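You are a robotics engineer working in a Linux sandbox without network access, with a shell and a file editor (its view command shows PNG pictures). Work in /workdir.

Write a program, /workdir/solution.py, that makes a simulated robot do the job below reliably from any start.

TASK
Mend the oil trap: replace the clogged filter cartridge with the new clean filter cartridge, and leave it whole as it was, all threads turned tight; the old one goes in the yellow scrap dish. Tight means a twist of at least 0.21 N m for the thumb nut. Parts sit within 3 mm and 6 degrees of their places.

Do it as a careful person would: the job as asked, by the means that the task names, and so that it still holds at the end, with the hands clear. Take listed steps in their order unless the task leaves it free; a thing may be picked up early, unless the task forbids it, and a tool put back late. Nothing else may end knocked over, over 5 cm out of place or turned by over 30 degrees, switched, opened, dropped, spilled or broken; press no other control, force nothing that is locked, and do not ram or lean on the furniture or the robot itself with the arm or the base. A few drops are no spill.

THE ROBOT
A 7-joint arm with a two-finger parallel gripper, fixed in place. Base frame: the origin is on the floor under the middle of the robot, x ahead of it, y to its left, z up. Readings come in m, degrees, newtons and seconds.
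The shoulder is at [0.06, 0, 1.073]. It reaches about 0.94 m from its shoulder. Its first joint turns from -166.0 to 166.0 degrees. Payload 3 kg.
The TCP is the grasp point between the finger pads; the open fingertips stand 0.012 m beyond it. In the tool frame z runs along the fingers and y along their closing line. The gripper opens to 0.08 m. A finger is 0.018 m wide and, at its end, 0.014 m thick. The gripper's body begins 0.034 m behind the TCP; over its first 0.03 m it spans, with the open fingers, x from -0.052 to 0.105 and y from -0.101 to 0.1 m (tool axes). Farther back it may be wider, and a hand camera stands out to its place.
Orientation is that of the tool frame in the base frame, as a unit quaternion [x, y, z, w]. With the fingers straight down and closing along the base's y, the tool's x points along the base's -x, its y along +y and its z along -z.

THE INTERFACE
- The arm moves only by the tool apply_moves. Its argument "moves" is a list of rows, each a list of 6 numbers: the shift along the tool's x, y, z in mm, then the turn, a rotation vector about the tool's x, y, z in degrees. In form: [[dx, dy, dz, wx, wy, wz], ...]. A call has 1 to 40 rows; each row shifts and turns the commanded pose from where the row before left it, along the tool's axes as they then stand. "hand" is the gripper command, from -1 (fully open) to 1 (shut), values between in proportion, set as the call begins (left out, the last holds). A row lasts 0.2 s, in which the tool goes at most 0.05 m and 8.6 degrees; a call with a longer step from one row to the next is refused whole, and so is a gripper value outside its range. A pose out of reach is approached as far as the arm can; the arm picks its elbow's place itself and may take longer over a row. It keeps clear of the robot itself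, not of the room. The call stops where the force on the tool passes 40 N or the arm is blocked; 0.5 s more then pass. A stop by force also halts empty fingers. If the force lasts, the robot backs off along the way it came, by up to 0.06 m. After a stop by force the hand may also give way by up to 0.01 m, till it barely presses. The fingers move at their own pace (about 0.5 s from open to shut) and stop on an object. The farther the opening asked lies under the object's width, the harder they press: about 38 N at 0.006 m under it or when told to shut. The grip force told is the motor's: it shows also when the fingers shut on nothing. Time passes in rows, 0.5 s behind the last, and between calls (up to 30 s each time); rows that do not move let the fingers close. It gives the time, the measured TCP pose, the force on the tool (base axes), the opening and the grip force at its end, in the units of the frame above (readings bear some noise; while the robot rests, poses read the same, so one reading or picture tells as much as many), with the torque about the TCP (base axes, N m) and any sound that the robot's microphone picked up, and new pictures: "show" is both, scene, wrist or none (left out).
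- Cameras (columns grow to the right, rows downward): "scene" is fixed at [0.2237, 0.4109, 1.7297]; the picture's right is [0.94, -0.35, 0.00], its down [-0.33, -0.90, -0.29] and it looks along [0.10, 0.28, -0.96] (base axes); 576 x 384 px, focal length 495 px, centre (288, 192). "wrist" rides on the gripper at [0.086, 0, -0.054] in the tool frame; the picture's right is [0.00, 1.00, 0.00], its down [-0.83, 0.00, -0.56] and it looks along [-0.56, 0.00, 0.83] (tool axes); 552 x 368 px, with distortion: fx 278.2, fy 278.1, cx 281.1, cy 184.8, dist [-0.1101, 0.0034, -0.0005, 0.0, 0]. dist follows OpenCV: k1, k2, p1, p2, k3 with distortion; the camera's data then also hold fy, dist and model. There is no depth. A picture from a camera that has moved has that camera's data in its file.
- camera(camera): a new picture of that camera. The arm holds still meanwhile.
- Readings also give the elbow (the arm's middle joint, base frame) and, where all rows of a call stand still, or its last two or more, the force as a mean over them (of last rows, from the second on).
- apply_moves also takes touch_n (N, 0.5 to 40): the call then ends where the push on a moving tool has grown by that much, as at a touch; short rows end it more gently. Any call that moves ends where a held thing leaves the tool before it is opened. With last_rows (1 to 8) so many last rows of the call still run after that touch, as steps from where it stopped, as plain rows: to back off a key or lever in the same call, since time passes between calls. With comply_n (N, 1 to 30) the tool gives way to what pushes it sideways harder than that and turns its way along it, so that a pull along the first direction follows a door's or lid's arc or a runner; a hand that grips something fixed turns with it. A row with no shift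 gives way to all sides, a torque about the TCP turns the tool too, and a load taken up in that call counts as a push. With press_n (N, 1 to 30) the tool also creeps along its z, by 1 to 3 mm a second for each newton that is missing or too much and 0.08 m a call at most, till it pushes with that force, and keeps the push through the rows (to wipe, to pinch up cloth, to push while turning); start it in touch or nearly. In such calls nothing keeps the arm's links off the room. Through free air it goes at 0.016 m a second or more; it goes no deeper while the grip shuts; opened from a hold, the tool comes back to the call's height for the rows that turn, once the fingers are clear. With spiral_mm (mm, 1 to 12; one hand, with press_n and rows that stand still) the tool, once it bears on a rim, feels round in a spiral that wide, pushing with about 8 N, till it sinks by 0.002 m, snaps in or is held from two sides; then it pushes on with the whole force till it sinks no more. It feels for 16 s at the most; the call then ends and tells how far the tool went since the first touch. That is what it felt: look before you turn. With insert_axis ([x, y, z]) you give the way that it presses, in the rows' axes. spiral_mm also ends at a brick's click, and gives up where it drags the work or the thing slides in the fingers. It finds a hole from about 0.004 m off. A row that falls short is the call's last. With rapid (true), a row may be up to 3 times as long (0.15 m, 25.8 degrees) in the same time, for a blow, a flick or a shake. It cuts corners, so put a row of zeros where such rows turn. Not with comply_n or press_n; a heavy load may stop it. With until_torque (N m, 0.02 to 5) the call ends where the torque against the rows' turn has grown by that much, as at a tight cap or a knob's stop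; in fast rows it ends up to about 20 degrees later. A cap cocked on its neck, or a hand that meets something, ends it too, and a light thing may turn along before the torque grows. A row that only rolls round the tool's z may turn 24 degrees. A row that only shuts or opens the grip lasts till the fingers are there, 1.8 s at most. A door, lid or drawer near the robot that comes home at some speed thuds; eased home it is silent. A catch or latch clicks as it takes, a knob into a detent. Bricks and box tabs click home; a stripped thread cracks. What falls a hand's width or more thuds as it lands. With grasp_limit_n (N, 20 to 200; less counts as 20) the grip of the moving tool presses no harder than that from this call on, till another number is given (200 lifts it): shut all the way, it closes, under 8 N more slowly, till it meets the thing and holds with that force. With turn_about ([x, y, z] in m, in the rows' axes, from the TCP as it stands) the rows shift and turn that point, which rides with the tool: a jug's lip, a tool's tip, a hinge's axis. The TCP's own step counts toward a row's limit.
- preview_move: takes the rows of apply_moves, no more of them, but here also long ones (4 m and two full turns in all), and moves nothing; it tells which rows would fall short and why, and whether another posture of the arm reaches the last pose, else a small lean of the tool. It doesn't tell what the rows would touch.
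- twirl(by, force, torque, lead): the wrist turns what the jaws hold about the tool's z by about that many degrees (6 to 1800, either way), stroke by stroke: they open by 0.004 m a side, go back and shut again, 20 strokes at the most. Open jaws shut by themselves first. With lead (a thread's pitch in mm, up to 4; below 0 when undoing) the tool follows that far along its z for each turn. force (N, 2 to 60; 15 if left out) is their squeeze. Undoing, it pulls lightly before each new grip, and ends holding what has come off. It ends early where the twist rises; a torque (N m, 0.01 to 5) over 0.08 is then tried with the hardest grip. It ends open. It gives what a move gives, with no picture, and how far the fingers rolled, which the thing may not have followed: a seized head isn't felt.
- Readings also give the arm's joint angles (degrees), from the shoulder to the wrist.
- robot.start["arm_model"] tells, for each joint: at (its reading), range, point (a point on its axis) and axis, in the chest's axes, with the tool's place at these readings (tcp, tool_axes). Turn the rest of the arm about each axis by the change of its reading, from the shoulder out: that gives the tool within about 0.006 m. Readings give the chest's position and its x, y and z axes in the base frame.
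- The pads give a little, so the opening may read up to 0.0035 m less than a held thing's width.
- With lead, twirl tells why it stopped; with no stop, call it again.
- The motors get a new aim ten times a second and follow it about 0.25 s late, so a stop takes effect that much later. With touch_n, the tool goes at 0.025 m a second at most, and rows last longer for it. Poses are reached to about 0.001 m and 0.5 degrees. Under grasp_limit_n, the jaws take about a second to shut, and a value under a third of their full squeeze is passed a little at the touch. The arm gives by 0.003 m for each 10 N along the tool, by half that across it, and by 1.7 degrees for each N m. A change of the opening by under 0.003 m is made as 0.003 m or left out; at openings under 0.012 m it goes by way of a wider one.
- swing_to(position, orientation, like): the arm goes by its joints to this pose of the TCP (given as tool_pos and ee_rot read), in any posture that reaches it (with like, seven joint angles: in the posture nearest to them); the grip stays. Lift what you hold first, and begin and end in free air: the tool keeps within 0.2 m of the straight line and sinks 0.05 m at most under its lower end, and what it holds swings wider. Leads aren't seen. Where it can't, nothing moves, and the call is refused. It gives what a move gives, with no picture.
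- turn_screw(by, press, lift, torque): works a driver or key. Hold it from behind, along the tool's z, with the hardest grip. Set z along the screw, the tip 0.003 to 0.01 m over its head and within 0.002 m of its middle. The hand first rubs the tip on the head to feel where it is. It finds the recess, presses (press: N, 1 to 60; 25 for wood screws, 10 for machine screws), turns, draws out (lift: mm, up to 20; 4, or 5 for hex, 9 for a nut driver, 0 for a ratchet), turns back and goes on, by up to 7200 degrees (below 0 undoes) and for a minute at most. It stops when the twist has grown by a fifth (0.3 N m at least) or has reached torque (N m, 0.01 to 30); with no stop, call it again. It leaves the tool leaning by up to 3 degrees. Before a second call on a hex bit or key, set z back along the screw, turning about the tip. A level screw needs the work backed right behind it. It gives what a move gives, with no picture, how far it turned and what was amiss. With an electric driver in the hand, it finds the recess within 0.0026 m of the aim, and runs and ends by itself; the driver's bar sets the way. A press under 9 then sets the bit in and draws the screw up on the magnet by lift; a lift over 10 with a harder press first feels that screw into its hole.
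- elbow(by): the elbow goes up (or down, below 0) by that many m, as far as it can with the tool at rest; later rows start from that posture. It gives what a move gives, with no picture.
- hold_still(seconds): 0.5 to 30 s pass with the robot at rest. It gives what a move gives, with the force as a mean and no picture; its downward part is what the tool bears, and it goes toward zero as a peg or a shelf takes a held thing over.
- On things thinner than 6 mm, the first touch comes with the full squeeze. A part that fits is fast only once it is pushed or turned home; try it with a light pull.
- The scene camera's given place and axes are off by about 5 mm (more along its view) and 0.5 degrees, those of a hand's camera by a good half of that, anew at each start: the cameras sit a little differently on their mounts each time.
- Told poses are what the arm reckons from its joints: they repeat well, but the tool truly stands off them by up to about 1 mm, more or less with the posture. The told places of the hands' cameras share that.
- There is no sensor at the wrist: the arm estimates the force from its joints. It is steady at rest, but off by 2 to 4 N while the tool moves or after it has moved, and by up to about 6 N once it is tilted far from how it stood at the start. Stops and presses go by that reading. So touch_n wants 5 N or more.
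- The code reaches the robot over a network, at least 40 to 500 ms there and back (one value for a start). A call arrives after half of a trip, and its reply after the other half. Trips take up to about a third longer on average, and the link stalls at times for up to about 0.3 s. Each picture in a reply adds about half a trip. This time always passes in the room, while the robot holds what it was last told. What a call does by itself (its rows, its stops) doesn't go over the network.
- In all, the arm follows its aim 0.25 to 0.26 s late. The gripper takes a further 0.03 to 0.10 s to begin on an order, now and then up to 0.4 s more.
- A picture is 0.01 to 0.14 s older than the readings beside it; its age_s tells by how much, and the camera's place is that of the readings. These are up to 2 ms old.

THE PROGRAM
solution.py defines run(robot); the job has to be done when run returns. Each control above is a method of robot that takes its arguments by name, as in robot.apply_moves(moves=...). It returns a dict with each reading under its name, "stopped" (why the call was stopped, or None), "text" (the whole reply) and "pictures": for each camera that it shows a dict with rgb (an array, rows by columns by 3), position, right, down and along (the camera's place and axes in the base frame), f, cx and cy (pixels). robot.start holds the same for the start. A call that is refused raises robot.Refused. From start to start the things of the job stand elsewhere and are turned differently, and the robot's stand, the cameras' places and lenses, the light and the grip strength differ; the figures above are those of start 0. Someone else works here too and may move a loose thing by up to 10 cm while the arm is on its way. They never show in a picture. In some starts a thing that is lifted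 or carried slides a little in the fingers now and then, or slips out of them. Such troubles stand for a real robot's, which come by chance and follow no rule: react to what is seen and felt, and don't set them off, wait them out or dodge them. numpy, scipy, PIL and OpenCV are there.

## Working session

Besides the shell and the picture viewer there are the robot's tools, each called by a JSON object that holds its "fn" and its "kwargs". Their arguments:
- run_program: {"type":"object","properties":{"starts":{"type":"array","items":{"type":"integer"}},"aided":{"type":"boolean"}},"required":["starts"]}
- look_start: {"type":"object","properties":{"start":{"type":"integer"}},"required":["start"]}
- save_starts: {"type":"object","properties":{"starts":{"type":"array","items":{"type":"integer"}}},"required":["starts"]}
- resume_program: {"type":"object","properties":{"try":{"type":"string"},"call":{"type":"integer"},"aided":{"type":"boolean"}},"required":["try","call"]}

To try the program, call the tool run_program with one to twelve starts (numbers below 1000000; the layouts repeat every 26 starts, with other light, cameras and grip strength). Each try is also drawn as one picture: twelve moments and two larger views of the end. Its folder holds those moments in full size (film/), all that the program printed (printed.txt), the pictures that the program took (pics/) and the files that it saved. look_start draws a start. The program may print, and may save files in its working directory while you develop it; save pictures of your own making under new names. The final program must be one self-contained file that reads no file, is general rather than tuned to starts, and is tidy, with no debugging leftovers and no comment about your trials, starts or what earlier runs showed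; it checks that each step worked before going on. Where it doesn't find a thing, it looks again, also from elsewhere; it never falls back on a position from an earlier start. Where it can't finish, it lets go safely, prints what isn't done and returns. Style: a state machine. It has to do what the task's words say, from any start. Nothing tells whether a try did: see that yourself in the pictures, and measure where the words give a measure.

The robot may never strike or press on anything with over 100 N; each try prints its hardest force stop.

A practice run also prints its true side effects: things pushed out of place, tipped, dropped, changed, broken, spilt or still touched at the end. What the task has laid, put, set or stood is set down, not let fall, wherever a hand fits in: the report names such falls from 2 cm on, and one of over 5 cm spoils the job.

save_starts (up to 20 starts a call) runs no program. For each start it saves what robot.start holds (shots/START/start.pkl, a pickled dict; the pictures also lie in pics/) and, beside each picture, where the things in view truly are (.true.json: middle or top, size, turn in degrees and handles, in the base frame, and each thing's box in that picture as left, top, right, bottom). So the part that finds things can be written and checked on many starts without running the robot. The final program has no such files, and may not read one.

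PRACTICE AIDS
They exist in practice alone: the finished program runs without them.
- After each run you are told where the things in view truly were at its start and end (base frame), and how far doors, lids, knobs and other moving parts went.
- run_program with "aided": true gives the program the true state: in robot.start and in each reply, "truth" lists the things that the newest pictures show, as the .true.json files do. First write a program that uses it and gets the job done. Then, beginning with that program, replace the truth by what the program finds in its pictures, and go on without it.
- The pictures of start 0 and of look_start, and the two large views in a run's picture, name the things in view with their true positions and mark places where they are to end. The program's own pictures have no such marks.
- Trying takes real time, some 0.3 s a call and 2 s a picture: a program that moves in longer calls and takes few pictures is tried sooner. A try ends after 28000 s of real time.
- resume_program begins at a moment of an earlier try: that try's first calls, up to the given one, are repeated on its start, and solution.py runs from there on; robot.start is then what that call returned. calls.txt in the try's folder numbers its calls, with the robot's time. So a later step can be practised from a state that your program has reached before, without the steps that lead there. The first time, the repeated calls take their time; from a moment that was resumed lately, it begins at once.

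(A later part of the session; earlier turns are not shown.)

```bash
cd /workdir && cat src/e_arm.py src/i_nuts.py
```

```text
# ------------------------------------------------------------------- the arm

SHOULDER = np.array([0.06, 0.0, 1.073])
UPPER_ARM, FOREARM, FOREARM_CRANK = 0.327, 0.393, 12.0
WRIST_BACK, WRIST_ASIDE = 0.207, 0.088  # where the wrist is, behind the fingers and beside their axis
DOWN = np.diag([-1.0, 1.0, -1.0])
STILL = [0.0] * 6
ROW_UNITS = np.array([1000, 1000, 1000, 1, 1, 1])
FULL_OPENING = 0.08
ROLL_RANGE = (-90, 180)  # headings that the last joint can hold, counted from the arm's own bearing
# Postures: the tool's place (outward and up from the shoulder), and the angles of shoulder, elbow and wrist.
PLAIN = (0.52, 0.0), (-8, 128, 60)
FOLDED = (0.096, 0.332), (-60, 110, 130)


class Trouble(Exception):
    """A step did not work out."""


def tool_axes(heading, pitch=0.0):
    """The tool pointing down with its camera looking along a heading; pitch raises the camera."""
    return turn("z", heading) @ DOWN @ turn("y", pitch)


def azimuth(point):
    return bearing(point - SHOULDER)


def radius(points):
    return length((points - SHOULDER)[..., :2])


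def heading_of(tool):
    return bearing(tool[:3, 1]) - 90


def roll_of(tool):
    middle = np.mean(ROLL_RANGE)
    return middle + wrap(heading_of(tool) - azimuth(tool[:3, 3]) - middle)


def span_to(tool):
    """The way from the shoulder to the wrist, along the tool's axis and across it."""
    shoulder = carry(inverse(tool), SHOULDER)
    return np.array([-shoulder[2] - WRIST_BACK, length(shoulder[:2]) - WRIST_ASIDE])


def overreach(tool):
    """How far a pose of the tool lies beyond the stretched arm."""
    return length(span_to(tool)) - 0.712


def forearm_dip(tool):
    """Degrees between the forearm and the way from the shoulder to the wrist."""
    span = length(span_to(tool))
    return np.degrees(np.arccos(min(1, (FOREARM ** 2 + span ** 2 - UPPER_ARM ** 2) / (2 * FOREARM * span))))


def backbend(tool):
    """Degrees by which the hand is bent outward from the forearm."""
    return forearm_dip(tool) - bearing(span_to(tool))


def wrist_for(tool):
    """Roughly the pose of the wrist joint while the elbow is up; its z is the joint's axis."""
    wrist = tool @ frame(-WRIST_BACK * UP)
    for _ in range(2):
        rise = bearing((radius(wrist[:3, 3]), wrist[2, 3] - SHOULDER[2]))
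        forearm = turn("yz", (forearm_dip(tool) + FOREARM_CRANK - rise, azimuth(wrist[:3, 3])))[:, 0]
        wrist = tool @ upright(0, 0, -WRIST_BACK, bearing(forearm @ tool[:3, :3])) \
            @ frame((-WRIST_ASIDE, 0, 0), turn("x", 90))
    return wrist


def drawn_in(tool):
    """The pose itself, or the next one toward the robot that is in reach."""
    return frame(-max(0, overreach(tool)) * 1.1 * turn("z", azimuth(tool[:3, 3]))[:, 0]) @ tool


def in_reach(tool):
    return overreach(tool) <= 0 and backbend(tool) < 12 and lean(tool) > 114 \
        and ROLL_RANGE[0] <= roll_of(tool) <= ROLL_RANGE[1]


def row_between(pose, other):
    return (step_between(pose, other) * ROW_UNITS).tolist()


def rows_between(start, goal, step):
    """Rows along a straight line, turning the way round that the last joint allows."""
    begin, end = (azimuth(pose[:3, 3]) + roll_of(pose) for pose in (start, goal))
    end = begin + wrap(end - begin) if close_by(start, goal, np.inf, 20) else end
    tilt = turn("z", -begin) @ start[:3, :3]
    swing = Rotation.from_matrix(tilt.T @ turn("z", -end) @ goal[:3, :3]).as_rotvec(degrees=True)
    shift = (goal - start)[:3, 3]
    count = int(max(length(shift) / step, (abs(end - begin) + length(swing)) / 8)) + 1
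    poses = [frame(start[:3, 3] + share * shift, turn("z", begin + share * (end - begin)) @ tilt)
             @ nudge(np.r_[0, 0, 0, share * swing]) for share in np.arange(1, count) / count]
    poses = [start, *(map(drawn_in, poses) if step > 0.01 else poses), goal]
    return [row_between(*pair) for pair in zip(poses, poses[1:])]


class Arm:
    """The moves of the arm and the gripper; aim is the commanded pose and pose the measured one."""

    def __init__(self, robot):
        self.robot = robot
        self.note(robot.start)
        self.aim = self.pose
        self.cramped = False  # whether its posture, or something at its links, has kept the arm from a pose

    def note(self, reading):
        self.reading = reading
        self.pose = frame(reading["tool_pos"], Rotation.from_quat(reading["ee_rot"]).as_matrix())
        self.width = reading["width"]
        last_joint = reading["joint angles"][-1]
        self.roll = wrap(roll_of(self.pose) + last_joint) - last_joint

    def send(self, rows, **options):
        """Runs the rows; tells whether none of them was stopped."""
        for first in range(0, len(rows), 40):
            self.note(self.robot.apply_moves(moves=rows[first:first + 40], **options))
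            self.cramped |= any(words in self.reading["text"] for words in ("out of reach", "blocked", "leant on"))
            if self.reading["stopped"] or "press_n" in options:
                self.aim = self.pose
                return not self.reading["stopped"]
        for row in rows:
            self.aim = self.aim @ nudge(row / ROW_UNITS)
        return True

    def rows_through(self, poses, step):
        """Rows from the aim through the poses, with a pause at each corner."""
        rows = []
        for start, goal in zip([self.aim, *poses], poses):
            rows += [STILL] * 2 * bool(rows) + rows_between(start, goal, step)
        return rows

    def trim(self):
        """The arm follows its aim with some play; in free air, half of the difference is taken for drift."""
        self.aim = blend(self.aim, self.pose, 0.5)

    def go(self, *poses, step=0.035):
        """Goes through free air."""
        free = self.send(self.rows_through(poses, step))
        if free and not close_by(self.pose, poses[-1], 0.0015, 1):
            self.aim = self.pose
            free = self.send(self.rows_through(poses[-1:], 0.01))
        if not free or not close_by(self.pose, poses[-1], 0.004, 3):
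            self.aim = self.pose
            raise Trouble(f"the arm did not get where it was sent ({self.reading['stopped'] or 'out of reach'})")
        self.cramped = False
        self.trim()

    def swing(self, way, posture):
        """Goes by the joints into a posture that points along a bearing; tells whether there was a way."""
        (out, up), (shoulder, elbow, wrist) = posture
        roll = np.clip(roll_of(self.pose), 0, 90)
        axes = Rotation.from_matrix(turn("z", way + roll - heading_of(self.pose)) @ self.pose[:3, :3])
        try:
            self.note(self.robot.swing_to(position=(SHOULDER + turn("z", way) @ (out, 0, up)).tolist(),
                                          orientation=axes.as_quat().tolist(),
                                          like=[way, shoulder, 0, elbow, 0, wrist, -roll]))
        except self.robot.Refused:
            return False
        self.aim = self.pose
        return True

    def straighten(self, way):
        """Swings the arm from a high pose into its plain posture, pointing along a bearing. Where the camera's
        mast bars the way, the arm folds up over its shoulder to get past it."""
        self.cramped = False
        if not self.swing(way, PLAIN) \
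                and any(self.swing(azimuth(self.pose[:3, 3]) + aside, FOLDED) for aside in (0, 25, -25)):
            self.swing(way, PLAIN)

    def feel(self, goal, force=7, slow=0.0):
        """Goes until something is touched, the last stretch slowly; tells whether it was."""
        for _ in range(3):
            shift = (self.aim - goal)[:3, 3]
            near = frame(shift * min(1.0, slow / max(length(shift), 1e-9))) @ goal
            if not self.send(rows_between(self.aim, near, 0.005) + rows_between(near, goal, 0.002), touch_n=force):
                return True
            if close_by(self.pose, goal, 0.006):
                self.trim()
                return False
            self.aim = self.pose
        return True

    def fingers(self, opening, squeeze=200, then=()):
        """Sets the opening, waits for the fingers, and then runs the rows."""
        return self.send([STILL, *then], hand=max(-1, 1 - 2 * opening / FULL_OPENING), grasp_limit_n=squeeze)

    def rolling(self, degrees, rise=0.0):
        """Rows that turn the tool about its own axis, anticlockwise from above, and raise it."""
        count = int(abs(degrees) / 24.001) + 1
        return [[0.0, 0.0, float(-rise * 1000 / count), 0.0, 0.0, float(-degrees / count)]] * count


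# ------------------------------------------------------------------ the nuts

STROKE_ROLLS = (-75, 165)  # a stroke turns the hand from one of these rolls to the other
STROKE = STROKE_ROLLS[1] - STROKE_ROLLS[0]
# N m, all above the 0.21 asked for. Where the fingers slip on a tight nut, the next one is tried.
TIGHTENING_TORQUES = (0.3, 0.3, 0.3, 0.27, 0.24, 0.24, 0.225, 0.225)
TORQUE_LIMIT = 0.5  # spares the thread
TWIRL_SQUEEZE = 25  # N, with which the fingers slip over a nut before the trap turns along


def height_of(nut):
    """How far above its seat a nut is on its stud."""
    return (nut.local - nut.seat)[2, 3]


class Threads:
    """Turns the thumb nuts stroke by stroke, and follows their height with the hand's camera."""

    def __init__(self, handling):
        self.handling = handling
        self.arm, self.bench, self.eyes = handling.arm, handling.bench, handling.eyes
        self.seats_gauged = set()
        self.centred = True  # whether the last stroke ran true

    def reach_round(self, nut, roll):
        self.handling.reach_round(nut, lambda: [self.bench.grip(nut, azimuth(nut.middle) + roll, 0)])

    def swing(self, nut, roll):
        """Opens the fingers and turns them round the nut."""
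        self.arm.fingers(nut.width + 0.012, then=self.arm.rolling(roll - self.arm.roll))

    def gauge(self, nut, rolls):
        """Measures a nut from both ends of a stroke, and centres the fingers on it."""
        looks = []
        for roll in rolls:
            self.swing(nut, roll)
            view = self.eyes.view()
            looks.append((view, self.eyes.blockers(view, nut)))
        pose = self.eyes.gauge(looks, nut)
        if pose is None:
            raise Trouble(f"the {nut.name} does not show on its stud")
        shift = (pose - nut.pose)[:3, 3]
        self.bench.trap.put(frame(shift * (1, 1, 0)) @ self.bench.trap.pose)
        nut.local = raised(nut.local, shift[2])
        if nut.name not in self.seats_gauged:
            self.seats_gauged.add(nut.name)
            nut.seat = nut.local
        self.arm.go(self.bench.grip(nut, heading_of(self.arm.aim), 0))

    def stroke(self, nut, degrees, press=0.0):
        """Grips the nut and turns it, anticlockwise from above, along its thread."""
        rise, push = degrees / 360 * THREAD_PITCH, [[0.0, 0.0, 1000 * press, 0.0, 0.0, 0.0]] * bool(press)
        free = self.arm.fingers(0, then=push + self.arm.rolling(degrees, rise) + list(np.negative(push).tolist()))
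        if not free or not self.handling.grasps(nut):
            self.handling.release(nut)
            raise Trouble(f"the {nut.name} does not turn")
        nut.local = raised(nut.local, rise)
        self.centred = length((self.arm.pose - self.arm.aim)[:2, 3]) < 0.002

    def comes_off(self, nut):
        """Grips the nut and pulls lightly; if it follows, it is in the hand."""
        self.arm.fingers(0)
        start, gripping = self.arm.aim, self.arm.pose
        self.arm.send(rows_between(start, raised(start, 0.003), 0.002))
        if (self.arm.pose - gripping)[2, 3] > 0.0022 and self.handling.grasps(nut):
            nut.holder, nut.local, nut.fallen_at = self.arm, inverse(gripping) @ nut.pose, None
            return True
        self.arm.send(rows_between(self.arm.aim, start, 0.002))
        return False

    def undo(self, nut):
        """Turns a nut off its stud and ends with it in the hand."""
        self.reach_round(nut, STROKE_ROLLS[1])
        for count in range(18):
            if count % 3 and self.centred:
                self.swing(nut, STROKE_ROLLS[0])
            else:
                self.gauge(nut, STROKE_ROLLS[::-1])
            if height_of(nut) > THREAD_LENGTH - THREAD_PITCH / 4 and self.comes_off(nut):
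                return
            self.stroke(nut, STROKE)
        self.handling.release(nut)
        raise Trouble(f"the {nut.name} does not come off its thread")

    def run_down(self, nut, height):
        """Turns a nut down its stud to a height above its seat; it is pressed until the thread has taken."""
        self.reach_round(nut, STROKE_ROLLS[0])
        taken = False
        for count in range(24):
            if count % 3 and self.centred and taken:
                self.swing(nut, STROKE_ROLLS[1])
            else:
                self.gauge(nut, STROKE_ROLLS)
                taken = height_of(nut) < THREAD_LENGTH - THREAD_PITCH / 2
            degrees = (height_of(nut) - height) / THREAD_PITCH * 360
            if degrees > 20:
                self.stroke(nut, -min(degrees, STROKE), 0.0 if taken else 0.0015)
            if degrees <= STROKE:
                return self.handling.release(nut)
        self.handling.release(nut)
        raise Trouble(f"the {nut.name} does not go down its thread")

    def twirl(self, nut, torque):
        """Turns a nut on by half a turn at most; tells whether it is down and the wrist has felt the torque."""
        self.reach_round(nut, STROKE_ROLLS[0])
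        self.gauge(nut, STROKE_ROLLS)
        reply = self.arm.robot.twirl(by=180, lead=1000 * THREAD_PITCH, torque=torque, force=TWIRL_SQUEEZE)
        self.arm.note(reply)
        self.handling.withdraw()
        self.swing(nut, np.clip(self.arm.roll, *STROKE_ROLLS))
        return "rose to the torque" in reply["text"] and height_of(nut) < 2 * THREAD_PITCH

    def tighten(self, nut):
        if not any(self.twirl(nut, torque) for torque in TIGHTENING_TORQUES):
            raise Trouble(f"the {nut.name} has not come tight")
        nut.local = nut.seat

    def nip_up(self, nut):
        """The wrist feels the torque only roughly, so a tight nut is turned on until the fingers slip over it."""
        self.twirl(nut, TORQUE_LIMIT)
        nut.local = nut.seat
```

```bash
cd /workdir && cat src/f_bench.py
```

```text
# ----------------------------------------------------------------- the bench

HAND_ROOM = 0.005  # the least room that a planned pose leaves round the hand
EASY_REACH = 0.75  # a thing that topples this far from the shoulder can still be taken up
MAT_MARGIN = 0.075  # the mat under the board shows round it by this much at most
LEAFLET_FOOT = 0.19  # the leaflet stands at least this far behind the board's middle
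LYING = tilted(90)
STAND_UP_PITCH = -28.0
TOPPLE = 14.0  # a hand that is short of room leaves out this much of a quarter turn, and the thing topples the rest
TILTS = {NUT: (0, TOPPLE, 90, 90 + TOPPLE, 180), CLEAN: (0, TOPPLE, 90), BOWL: (0, 90, 180)}  # for setting down
RIM_CLEARANCE = 0.0145  # a fallen thing may be gripped by its ends this much higher, as over the dish's rim
PUSH_OPENING, PUSH_LIFT, PUSH_STROKE = 0.04, 0.008, 0.03  # with which a finger pushes the bar over
BAR_OFFSETS = (0, 0.03, -0.03, 0.05, -0.05)  # from its middle, at which the loose bar may be gripped or touched
ROLLS = np.arange(ROLL_RANGE[0] + 5, ROLL_RANGE[1], 10)  # that are tried where the hand is free to turn


def thinned(places, count):
    """At most so many of the places: the first ones, and ever fewer of the later ones."""
    return places[np.unique(np.geomspace(1, len(places) + 1, count).astype(int))[:-1] - 1]


def crosswise(held):
    """Which of the tool's x (0) and y (1) runs across the axis of a round thing that is held so."""
    return int(abs(held[1, 2]) < 0.7)


def nearest_first(places, here):
    turned = np.abs(wrap(bearing(places[:, :3, 0].T) - bearing(here[:3, 0])))
    return places[np.argsort(length((places - here)[:, :3, 3]) + 0.0007 * turned)]


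class Thing:
    """A thing of the job. It rests on the bench, sits on the trap or is in the hand."""

    def __init__(self, name, shape, width=0.0, grip_height=0.0, seat=None, squeeze=200):
        self.name, self.shape, self.width, self.grip_height = name, shape, width, grip_height
        self.seat, self.squeeze = None if seat is None else frame(seat), squeeze
        self.holder, self.local = None, None
        self.fallen_at = None  # where it has dropped out of the fingers, until they have it true again
        self.outlined = not shape.glass  # whether its edges tell where the trap is, as they do until it is taken off

    @property
    def pose(self):
        """None as long as the thing has not been seen."""
        if self.holder is None:
            return self.local
        return None if self.holder.pose is None else self.holder.pose @ self.local

    @property
    def middle(self):
        return carry(self.pose, self.shape.middle)

    @property
    def lying(self):
        return self.shape.lies(self.pose)

    @property
    def askew(self):
        return not close_by(self.pose, self.shape.levelled(self.pose), np.inf, 10 if self.shape is NUT else 5)

    @property
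    def awry(self):
        """Whether a grip on it would not be true enough to fit it."""
        return self.askew or self.shape is NUT and lean(self.pose) > 45

    @property
    def fallen(self):
        return self.fallen_at is not None

    @property
    def tumbled(self):
        """Whether it is looked for in all attitudes; glass shows too faintly for that."""
        return self.fallen and not self.shape.glass

    def is_endwise(self, tool):
        """Whether the fingers of a tool close on its end faces."""
        return abs(tool[:3, 1] @ self.pose[:3, 2]) > 0.7

    def width_for(self, tool):
        return self.shape.height if self.is_endwise(tool) else self.width

    def opening_for(self, tool):
        return min(FULL_OPENING, self.width_for(tool) + (0.019 if self.shape.glass else 0.014))

    def follow(self, tool, pose):
        """Where a tool belongs now that was placed for the thing at another pose."""
        if self.shape.round and not self.lying:
            return frame((self.pose - pose)[:3, 3]) @ tool
        return self.pose @ inverse(pose) @ tool

    def put(self, pose, holder=None):
        self.holder, self.local = holder, pose if holder is None else inverse(holder.pose) @ pose

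    @contextmanager
    def supposed_at(self, place):
        actual = self.holder, self.local
        self.put(place)
        yield
        self.holder, self.local = actual

    def is_part_of(self, thing):
        return thing is self or thing is self.holder


class Bench:
    """What is known of the things, and the choice of grips and places that this allows."""

    def __init__(self):
        self.board = Thing("board", BOARD)
        self.dish = Thing("scrap dish", DISH)
        self.trap = Thing("oil trap", BASE, 0.026, BAR_SEAT + 0.0135)
        self.clean = Thing("clean cartridge", CLEAN, 0.038, 0.041, UP * RECESS_FLOOR, 25)
        self.clogged = Thing("clogged cartridge", CLOGGED, 0.038, 0.041, UP * RECESS_FLOOR, 25)
        self.bowl = Thing("bowl", BOWL, 0.058, 0.049, UP * RECESS_FLOOR, 25)
        self.bar = Thing("clamp bar", BAR, 0.026, 0.0135, UP * BAR_SEAT)
        self.nuts = [Thing(name, NUT, 0.028, 0.0145, (side * STUD_SPACING, 0, NUT_SEAT))
                     for name, side in (("first thumb nut", -1), ("second thumb nut", 1))]
        for part in (self.clogged, self.bowl, self.bar, *self.nuts):
            part.holder, part.local = self.trap, part.seat
        self.things = [self.dish, self.trap, self.clean, self.clogged, self.bowl, self.bar, *self.nuts]
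        self.mat_views = []
        self.blocked = []  # shapes and poses at which setting a thing down has failed
        self.barred = []  # leaning poses of the tool that the arm could not get into

    def others(self, thing):
        """The shapes and poses of all known things but this one and its parts."""
        return [(other.shape, other.pose) for other in self.things
                if not other.is_part_of(thing) and other.pose is not None]

    def whole(self, thing):
        """A thing's shape with the parts that sit on it."""
        shape = thing.shape
        for part in self.things:
            if part.holder is thing:
                shape = shape.with_part(part.shape, part.local, part.outlined)
        return shape

    def fixtures(self, thing):
        """The board's peg, and the leaflet as near as it can be with the thing in front of it."""
        foot = LEAFLET_FOOT
        if thing.holder is None and thing.pose is not None:
            foot = max(foot, carry(inverse(self.board.pose) @ thing.pose, thing.shape.skin)[:, 1].max() + 0.006)
        return [(PEG, self.board.pose), (LEAFLET, self.board.pose @ frame((0, foot, 0)))]

    def obstacles(self, thing):
        """What a thing and the hand at it keep clear of, with the clogged cartridge's future place."""
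        to_come = self.dish_places()[:1] if self.clogged.holder is self.trap and thing is not self.clogged else []
        return self.others(thing) + self.fixtures(thing) + [(CLOGGED, place) for place in to_come]

    def inside(self, thing, points):
        """How far inside a thing's footprint the points lie."""
        return -thing.shape.solids[0].beside(carry(inverse(thing.pose), points))

    def floor(self, points, thing=None):
        """The height of what a thing would stand on at these points."""
        overhang = 0.008 if thing is None else 0.6 * thing.shape.half_width
        height = BOARD_TOP - BOARD_THICKNESS * (self.inside(self.board, points) < -overhang)
        if thing not in (None, self.dish, self.trap):
            ledges = [(self.trap, BLOCK_TOP), (self.bar, BAR.height)] * thing.fallen
            for support, top in [(self.dish, DISH_FLOOR), *ledges]:
                if support.pose is not None and support is not thing:
                    height = np.where(self.inside(support, points) > 0, support.pose[2, 3] + top, height)
        return height

    def could_be(self, thing, pose):
        """Whether a thing at a pose would touch the bench or another thing, without being sunk in any of them."""
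        skin, middle = carry(pose, thing.shape.skin), carry(pose, thing.shape.middle)
        gaps = [(skin[:, 2] - self.floor(skin).min()).min(), max(0, (skin[:, 2] - self.floor(skin)).min())]
        for shape, place in self.others(thing):
            room = min(gap(thing.shape, pose, shape, place) + 0.001,
                       shape.distance(carry(inverse(place), middle)) - 0.005)
            gaps.append(max(0, room) if shape is DISH else room)
        return -0.0035 < min(gaps) < 0.005

    def bed(self, thing):
        """Takes a thing that seems nearly level for level, and one that seems nearly on the floor for on it."""
        if not thing.askew:
            pose = thing.shape.levelled(thing.pose)
            height = underside(thing.shape, pose) - self.floor(thing.middle, thing)
            thing.put(raised(pose, -height * (abs(height) < 0.004)))

    def on_mat(self, points):
        """Whether a picture has shown the bare mat at these points."""
        return np.max([view.sample(view.project(points), view.mat) for view in self.mat_views], 0) > 0.5

    def room(self, thing, tool, opening=None):
        """The room round the open hand at a thing, and round the wrist of a leaning one, counted up to 2 cm. The
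        fingertips may seem to reach a little below a held thing."""
        hand = hand_shape(opening or thing.opening_for(tool))
        skin = carry(tool, hand.skin)
        behind_tips = skin[hand.skin[:, 2] < -0.03]
        lowest = skin[:, 2].min() + 0.0025 * (thing.holder not in (None, self.trap))
        gaps = [gap(hand, tool, shape, pose) for shape, pose in [*self.obstacles(thing), (BOARD, self.board.pose)]
                if summit(shape, pose) > lowest and length((pose - tool)[:2, 3]) < shape.span + 0.16]
        if lean(tool) < 165:
            wrist = wrist_for(tool)
            gaps += [gap(WRIST, wrist, shape, pose) for shape, pose in self.others(thing)
                     if summit(shape, pose) > underside(WRIST, wrist) - 0.02]
        return min(0.02, (behind_tips[:, 2] - self.floor(behind_tips)).min(), *gaps)

    def roomiest(self, thing, tools, roll=45, opening=None):
        """Those poses of the tool that are in reach and leave room, the best first."""
        rated = [(self.room(thing, tool, opening), tool) for tool in tools
                 if in_reach(tool) and not any(close_by(tool, barred, 0.08, 20) for barred in self.barred)]
        rated.sort(key=lambda pair: abs(roll_of(pair[1]) - roll) * 2e-5 + abs(pair[1][2, 1]) * 0.03 - pair[0])
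        return [tool for room, tool in rated if room >= HAND_ROOM]

    def grip(self, thing, heading, pitch):
        """The tool's pose for gripping a thing; a lying one is taken near its top or by both ends, by the upright
        hand with the fingertips higher than the board's peg. The hand tilts with a thing that is askew."""
        shape, axes, level = thing.shape, tool_axes(heading, pitch), thing.shape.levelled(thing.pose)
        if thing.lying:
            above_axis = 0.0025 if abs(pitch) > 5 and shape.round else max(0.0025, 0.0235 - shape.half_width)
            along = shape.middle if thing.is_endwise(axes) else max(shape.height - 0.017, shape.height / 1.5) * UP
            point = carry(level, along) - above_axis * axes[:, 2]
        else:
            height = max(thing.grip_height, 0.0015 + np.abs(axes[2]) @ (0.009, 0, FINGERTIP))
            point = carry(level, shape.middle) - shape.middle + height * UP
        return thing.pose @ inverse(level) @ frame(point, axes)

    def grips(self, thing, steepest=40):
        """The grips that a thing allows where it is, the most upright first."""
        level, shifts = thing.shape.levelled(thing.pose), [np.zeros(3)]
        if not thing.shape.round:
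            headings = bearing(level[:3, 0]) + np.array([0, 180])
        elif thing.lying:
            headings = bearing(level[:3, 2]) + np.arange(0, 360, 180 if thing.shape.glass else 90)
        else:
            headings = azimuth(thing.middle) + ROLLS
        if thing is self.bar and thing.holder is None:
            shifts = np.outer(BAR_OFFSETS, thing.pose[:3, 0])
        for pitch, shift in product(range(0, (10 if thing is self.trap else steepest) + 1, 10), shifts):
            tools = [frame(shift) @ self.grip(thing, heading, way) for heading in headings for way in {pitch, -pitch}]
            higher = [raised(tool, RIM_CLEARANCE) for tool in tools
                      if thing.fallen and thing.is_endwise(tool) and thing.shape.half_width > RIM_CLEARANCE]
            yield from (tool for tool in self.roomiest(thing, tools) or self.roomiest(thing, higher)
                        if gap(hand_shape(thing.opening_for(tool)), tool, thing.shape, thing.pose) > 0.003)

    def touches(self, thing):
        """The poses at which one fingertip of the wide open hand lies on a thing, the most upright first."""
        shape = thing.shape
        peak = thing.middle + (shape.half_width * UP if thing.lying else shape.middle)
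        if thing.askew and shape.round:
            peak = max(carry(thing.pose, shape.skin), key=lambda point: point[2])
        for pitch, offset in product((0, 20, -20, 40, -40, 55), [0] if shape.round else BAR_OFFSETS):
            top, headings = peak + offset * thing.pose[:3, 0], azimuth(thing.middle) + ROLLS
            if thing.lying and shape.round:
                headings = bearing(thing.pose[:3, 2]) + np.arange(0, 360, 180 if pitch else 10)
            tips = [(-0.009 * np.sign(pitch), side * (FULL_OPENING / 2 + 0.007), FINGERTIP) for side in (-1, 1)]
            tools = [frame(top, tool_axes(heading, pitch)) @ inverse(frame(tip))
                     for heading in headings for tip in tips]
            yield from self.roomiest(thing, tools, opening=FULL_OPENING)[:12]

    def righting_grips(self, thing):
        """The grips from which a swing of the hand stands a round thing up, or lays it down if it is on its head."""
        level = thing.shape.levelled(thing.pose)
        if not thing.shape.round or lean(level) < 45:
            return []
        if thing.lying:
            grips = [self.grip(thing, bearing(-level[:3, 2]), STAND_UP_PITCH + short) for short in (0, TOPPLE)]
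            return self.roomiest(thing, grips[:1]) or self.roomiest(thing, grips[1:] * (thing is self.clean))
        pitch = STAND_UP_PITCH + 90 - TOPPLE * (thing.shape is NUT)
        return self.roomiest(thing, [self.grip(thing, heading, pitch) for heading in azimuth(thing.middle) + ROLLS])

    def push_over(self, thing):
        """Where the stroke of the open hand begins and ends that tips the bar from its edge on to its underside, and
        where the bar then lies; None where there is no room for that."""
        if thing is not self.bar or thing.holder or not thing.lying or self.propped(thing):
            return None
        shape, way = thing.shape, -thing.pose[:3, 2]
        place = upright(*thing.pose[:3, 3] + shape.half_width * (way - UP), bearing(thing.pose[:3, 0]))
        if self.footing(shape, carry(place, shape.skin)[None])[0] > 0.02 \
                and all(gap(shape, place, *obstacle) > 0.012 for obstacle in self.obstacles(thing)):
            for grip in self.grips(thing, 0):
                stroke = [frame(PUSH_LIFT * UP + share * PUSH_STROKE * way) @ grip for share in (0, 1)]
                if len(self.roomiest(thing, stroke, opening=PUSH_OPENING)) == 2:
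                    return *stroke, place
        return None

    def propped(self, thing):
        """Whether a loose thing has come to rest on something else, or leaning against it."""
        return thing.askew or underside(thing.shape, thing.pose) > self.floor(thing.middle) + DISH_FLOOR + 0.006

    def handy(self, thing):
        """Whether a thing stands where the upright hand can take it."""
        return not thing.lying and not self.propped(thing) and next(self.grips(thing, 0), None) is not None

    def holds(self, thing, held, goal, roll=45):
        """The tool's poses that bring a thing, held so, to a goal; the best first."""
        spins = [0]
        if thing.shape.round and abs(goal[2, 2]) > 0.99:
            spins = roll - roll_of(goal @ inverse(held)) + np.arange(0, 360, 10)
        elif thing.shape.round:
            spins = np.array([0, 180]) - bearing(held[crosswise(held)])
        tools = goal @ yawed(spins) @ inverse(held)
        return self.roomiest(thing, tools, roll, thing.opening_for(thing.pose @ inverse(held)))

    def hold_like(self, thing, goal, tool):
        """The hold nearest to this pose of the tool that brings a held thing to a goal."""
        if thing.shape.round:
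            axis = crosswise(thing.local)
            goal = goal @ upright(0, 0, 0, bearing(tool[:3, axis] @ goal[:3, :3]) - bearing(thing.local[axis]))
        return goal @ inverse(thing.local)

    def footing(self, shape, outlines):
        """The room that the edges of the board, or of the mat, leave round each of a shape's outlines. On the mat,
        it counts for less toward the table's edge."""
        depth = self.inside(self.board, outlines)
        surroundings = outlines + 0.012 * (outlines - outlines.mean(1, keepdims=True)) / shape.span
        surroundings[..., 2] = BOARD_TOP - BOARD_THICKNESS
        on_mat = (depth.max(1) < -0.01) & (depth.min(1) > -MAT_MARGIN) & self.on_mat(surroundings).all(1)
        return np.where(on_mat, 0.021 + 0.1 * (MAT_MARGIN + depth.min(1)), np.minimum(0.05, 3 * depth.min(1)))

    def places(self, thing, tilt=0, taken=()):
        """Free places on the board or the mat for a thing at a tilt, the roomiest first."""
        shape = thing.shape
        points = grid(self.board.pose[:3, 3], 0.36, 0.01)
        points[:, 2] = self.floor(points)
        points = points[(radius(points) > 0.4) & (radius(points) < 0.78)]
        attitudes = yawed([0] if shape.round and tilt % 180 == 0 else range(0, 360, 15), tilted(tilt))
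        places = posed(points - UP * underside(shape, attitudes[0] @ frame(-shape.middle)), attitudes)
        places = places @ frame(-shape.middle)
        skin = shape.skin[::len(shape.skin) // 24]
        room = in_batches(lambda some: self.footing(shape, carry_all(some, skin)), places)
        places, room = places[room > 0.02], room[room > 0.02]
        outline = carry_all(places, skin)
        for other, pose in [*self.obstacles(thing), *self.blocked, *taken]:
            points = carry(inverse(pose), outline)
            for solid in other.solids:
                room = np.minimum(room, (solid.distance if lean(pose) > 45 else solid.beside)(points).min(1))
        far = np.maximum(radius(places[:, :3, 3]) - 0.7, 0)
        order = np.argsort(0.01 * length((places - self.trap.pose)[:, :2, 3]) + 0.3 * far - room)
        return places[order[room[order] > 0.012]]

    def righting_room(self, thing):
        """The room that the hand has for setting a thing right where it is, halved for a grip that falls short of
        a quarter turn. It is 0 where the thing can only be taken elsewhere, and less where not even that."""
        if self.push_over(thing):
            return np.inf
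        for grip in self.righting_grips(thing):
            return self.room(thing, grip) / (2 if lean(grip) > 160 else 1)
        return -np.inf if next(self.grips(thing, 0), None) is None else 0.0

    def parking(self, thing):
        """Places for a held thing, as upright as its grip allows, that leave room for the parts still to come off
        and for the clean cartridge. At each tilt, those where the hand is short of room come last."""
        taken, tool = [], thing.holder.pose
        for part in (self.bar, self.bowl):
            if part.holder is self.trap:
                taken += [(part.shape, place) for place in self.places(part, taken=taken)[:1]]
        waiting = self.clean.holder is None and self.clean.pose is not None and self.handy(self.clean)
        for tilt, reserved in product(TILTS.get(thing.shape, (0, 90)), [taken, []] if taken else [[]]):
            narrow = []
            for place in thinned(self.places(thing, tilt, reserved), 1500 if tilt % 180 else 150):
                for hold in self.holds(thing, thing.local, place, roll_of(tool))[:1]:
                    room = self.room(thing, hold, thing.opening_for(tool))
                    with thing.supposed_at(thing.shape.levelled(place)):
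                        if waiting and not self.handy(self.clean):
                            continue
                        room = room if tilt < 45 else self.righting_room(thing)
                    if room > 2 * HAND_ROOM:
                        yield place
                    elif room >= 0:
                        narrow.append((round(room, 3), place))
            yield from (place for _, place in sorted(narrow, key=lambda pair: -pair[0]))

    def dish_places(self):
        """Places for a cartridge on the dish's floor: standing, from its middle toward the robot, or else lying."""
        inward = -turn("z", azimuth(self.dish.middle))[:, 0]
        feet = self.dish.pose[:3, 3] + DISH_FLOOR * UP + np.outer([0, 0.01, 0.02, 0.03], inward)
        lying = posed(feet[:1] + CLOGGED.half_width * UP, yawed(range(0, 360, 45), LYING)) @ frame(-CLOGGED.middle)
        return [frame(foot) for foot in feet if self.inside(self.dish, foot) > 0.032] + [*lying]

    def stud_reach(self, pose):
        return radius(carry(pose, [nut.seat[:3, 3] for nut in self.nuts])).max()

    def way_is_free(self, thing, place, fixed=()):
        """Whether a thing can go straight to a place without coming closer to the other things or the fixed ones."""
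        path = [blend(thing.pose, place, share) for share in np.linspace(0, 1, 7)]
        for other in [*self.others(thing), *fixed]:
            gaps = [gap(thing.shape, pose, *other) for pose in path]
            if gaps[-1] < 0.003 or min(gaps) < min(0.008, gaps[0], gaps[-1]) - 0.001:
                return False
        return True

    def can_slide(self, thing, place):
        """Whether a thing can slide straight to a place, staying on the board or on the mat."""
        depth, present = (self.inside(self.board, carry(pose, thing.shape.skin)).min() for pose in (place, thing.pose))
        if underside(thing.shape, place) > BOARD_TOP - BOARD_THICKNESS / 2:
            return depth > min(0, present) and self.inside(self.board, carry(place, thing.shape.middle)) > 0.01 \
                and self.way_is_free(thing, place, self.fixtures(thing))
        return depth > -MAT_MARGIN and self.way_is_free(thing, place, [*self.fixtures(thing), (BOARD, self.board.pose)])

    def trap_place(self):
        """The nearest place for the trap at which both nuts are well in reach."""
        here, footprint = self.trap.pose, BASE.solids[0].rim(0, 0.02)[0]
        for place in nearest_first(posed(grid(here[:3, 3], 0.16, 0.01), yawed(range(-24, 25, 8), here[:3, :3])), here):
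            if self.stud_reach(place) < 0.78 and self.inside(self.board, carry(place, footprint)).min() > 0.003 \
                    and all(gap(BASE, place, *obstacle) > 0.02 for obstacle in self.obstacles(self.trap)) \
                    and self.way_is_free(self.trap, place):
                return place
        raise Trouble("there is no free place for the trap within reach")

    def way_in(self, thing, tool):
        """The tool's poses that lift a held thing on a slant, in from the edge of the arm's reach as far as there is
        room. There are none for a thing that is well in reach."""
        inward, lift = -turn("z", azimuth(thing.middle))[:, 0], 1.5 * BOARD_THICKNESS
        for way, rise in product(np.arange(radius(thing.middle) - EASY_REACH, 0.025, -0.02), (0.04, 0.08, 0.12)):
            shifts = [frame(lift * UP + share * (way * inward + rise * UP)) for share in np.linspace(0, 1, 12)]
            gaps = [self.room(thing, shift @ tool) for shift in shifts[1:]]
            gaps += [gap(thing.shape, shift @ thing.pose, *other) for shift in shifts for other in self.others(thing)]
            if min(gaps) > 2 * HAND_ROOM and in_reach(shifts[-1] @ tool):
                return shifts[0] @ tool, shifts[-1] @ tool
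        return ()

    def way_out(self, thing):
        """A touch on a thing's top, and the nearest place where it is easily gripped to which that can draw it.
        A lying thing is drawn lengthways, so that it does not roll. None if there is no such way."""
        here, touches = thing.pose, [*islice(self.touches(thing), 40)]
        points = grid(here[:3, 3], 0.15, 0.012)
        if thing.lying and thing.shape.round:
            points = carry(here, np.outer(np.arange(-0.15, 0.15, 0.008), UP))
        for place in nearest_first(posed(points, [here]), here):
            if touches and self.can_slide(thing, place):
                with thing.supposed_at(place):
                    room = max((self.room(thing, grip) for grip in self.grips(thing, 40 * thing.lying)), default=0)
                if room > (1.4 if thing.lying else 2) * HAND_ROOM:
                    shifts = [frame((place - here)[:3, 3] * share) for share in np.linspace(1, 0.1, 7)]
                    for touch in touches:
                        if all(self.roomiest(thing, [shift @ touch], opening=FULL_OPENING) for shift in shifts):
                            return touch, place
        return None

    def can_get_at(self, thing):
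        return next(self.grips(thing), None) is not None or self.way_out(thing) is not None
```

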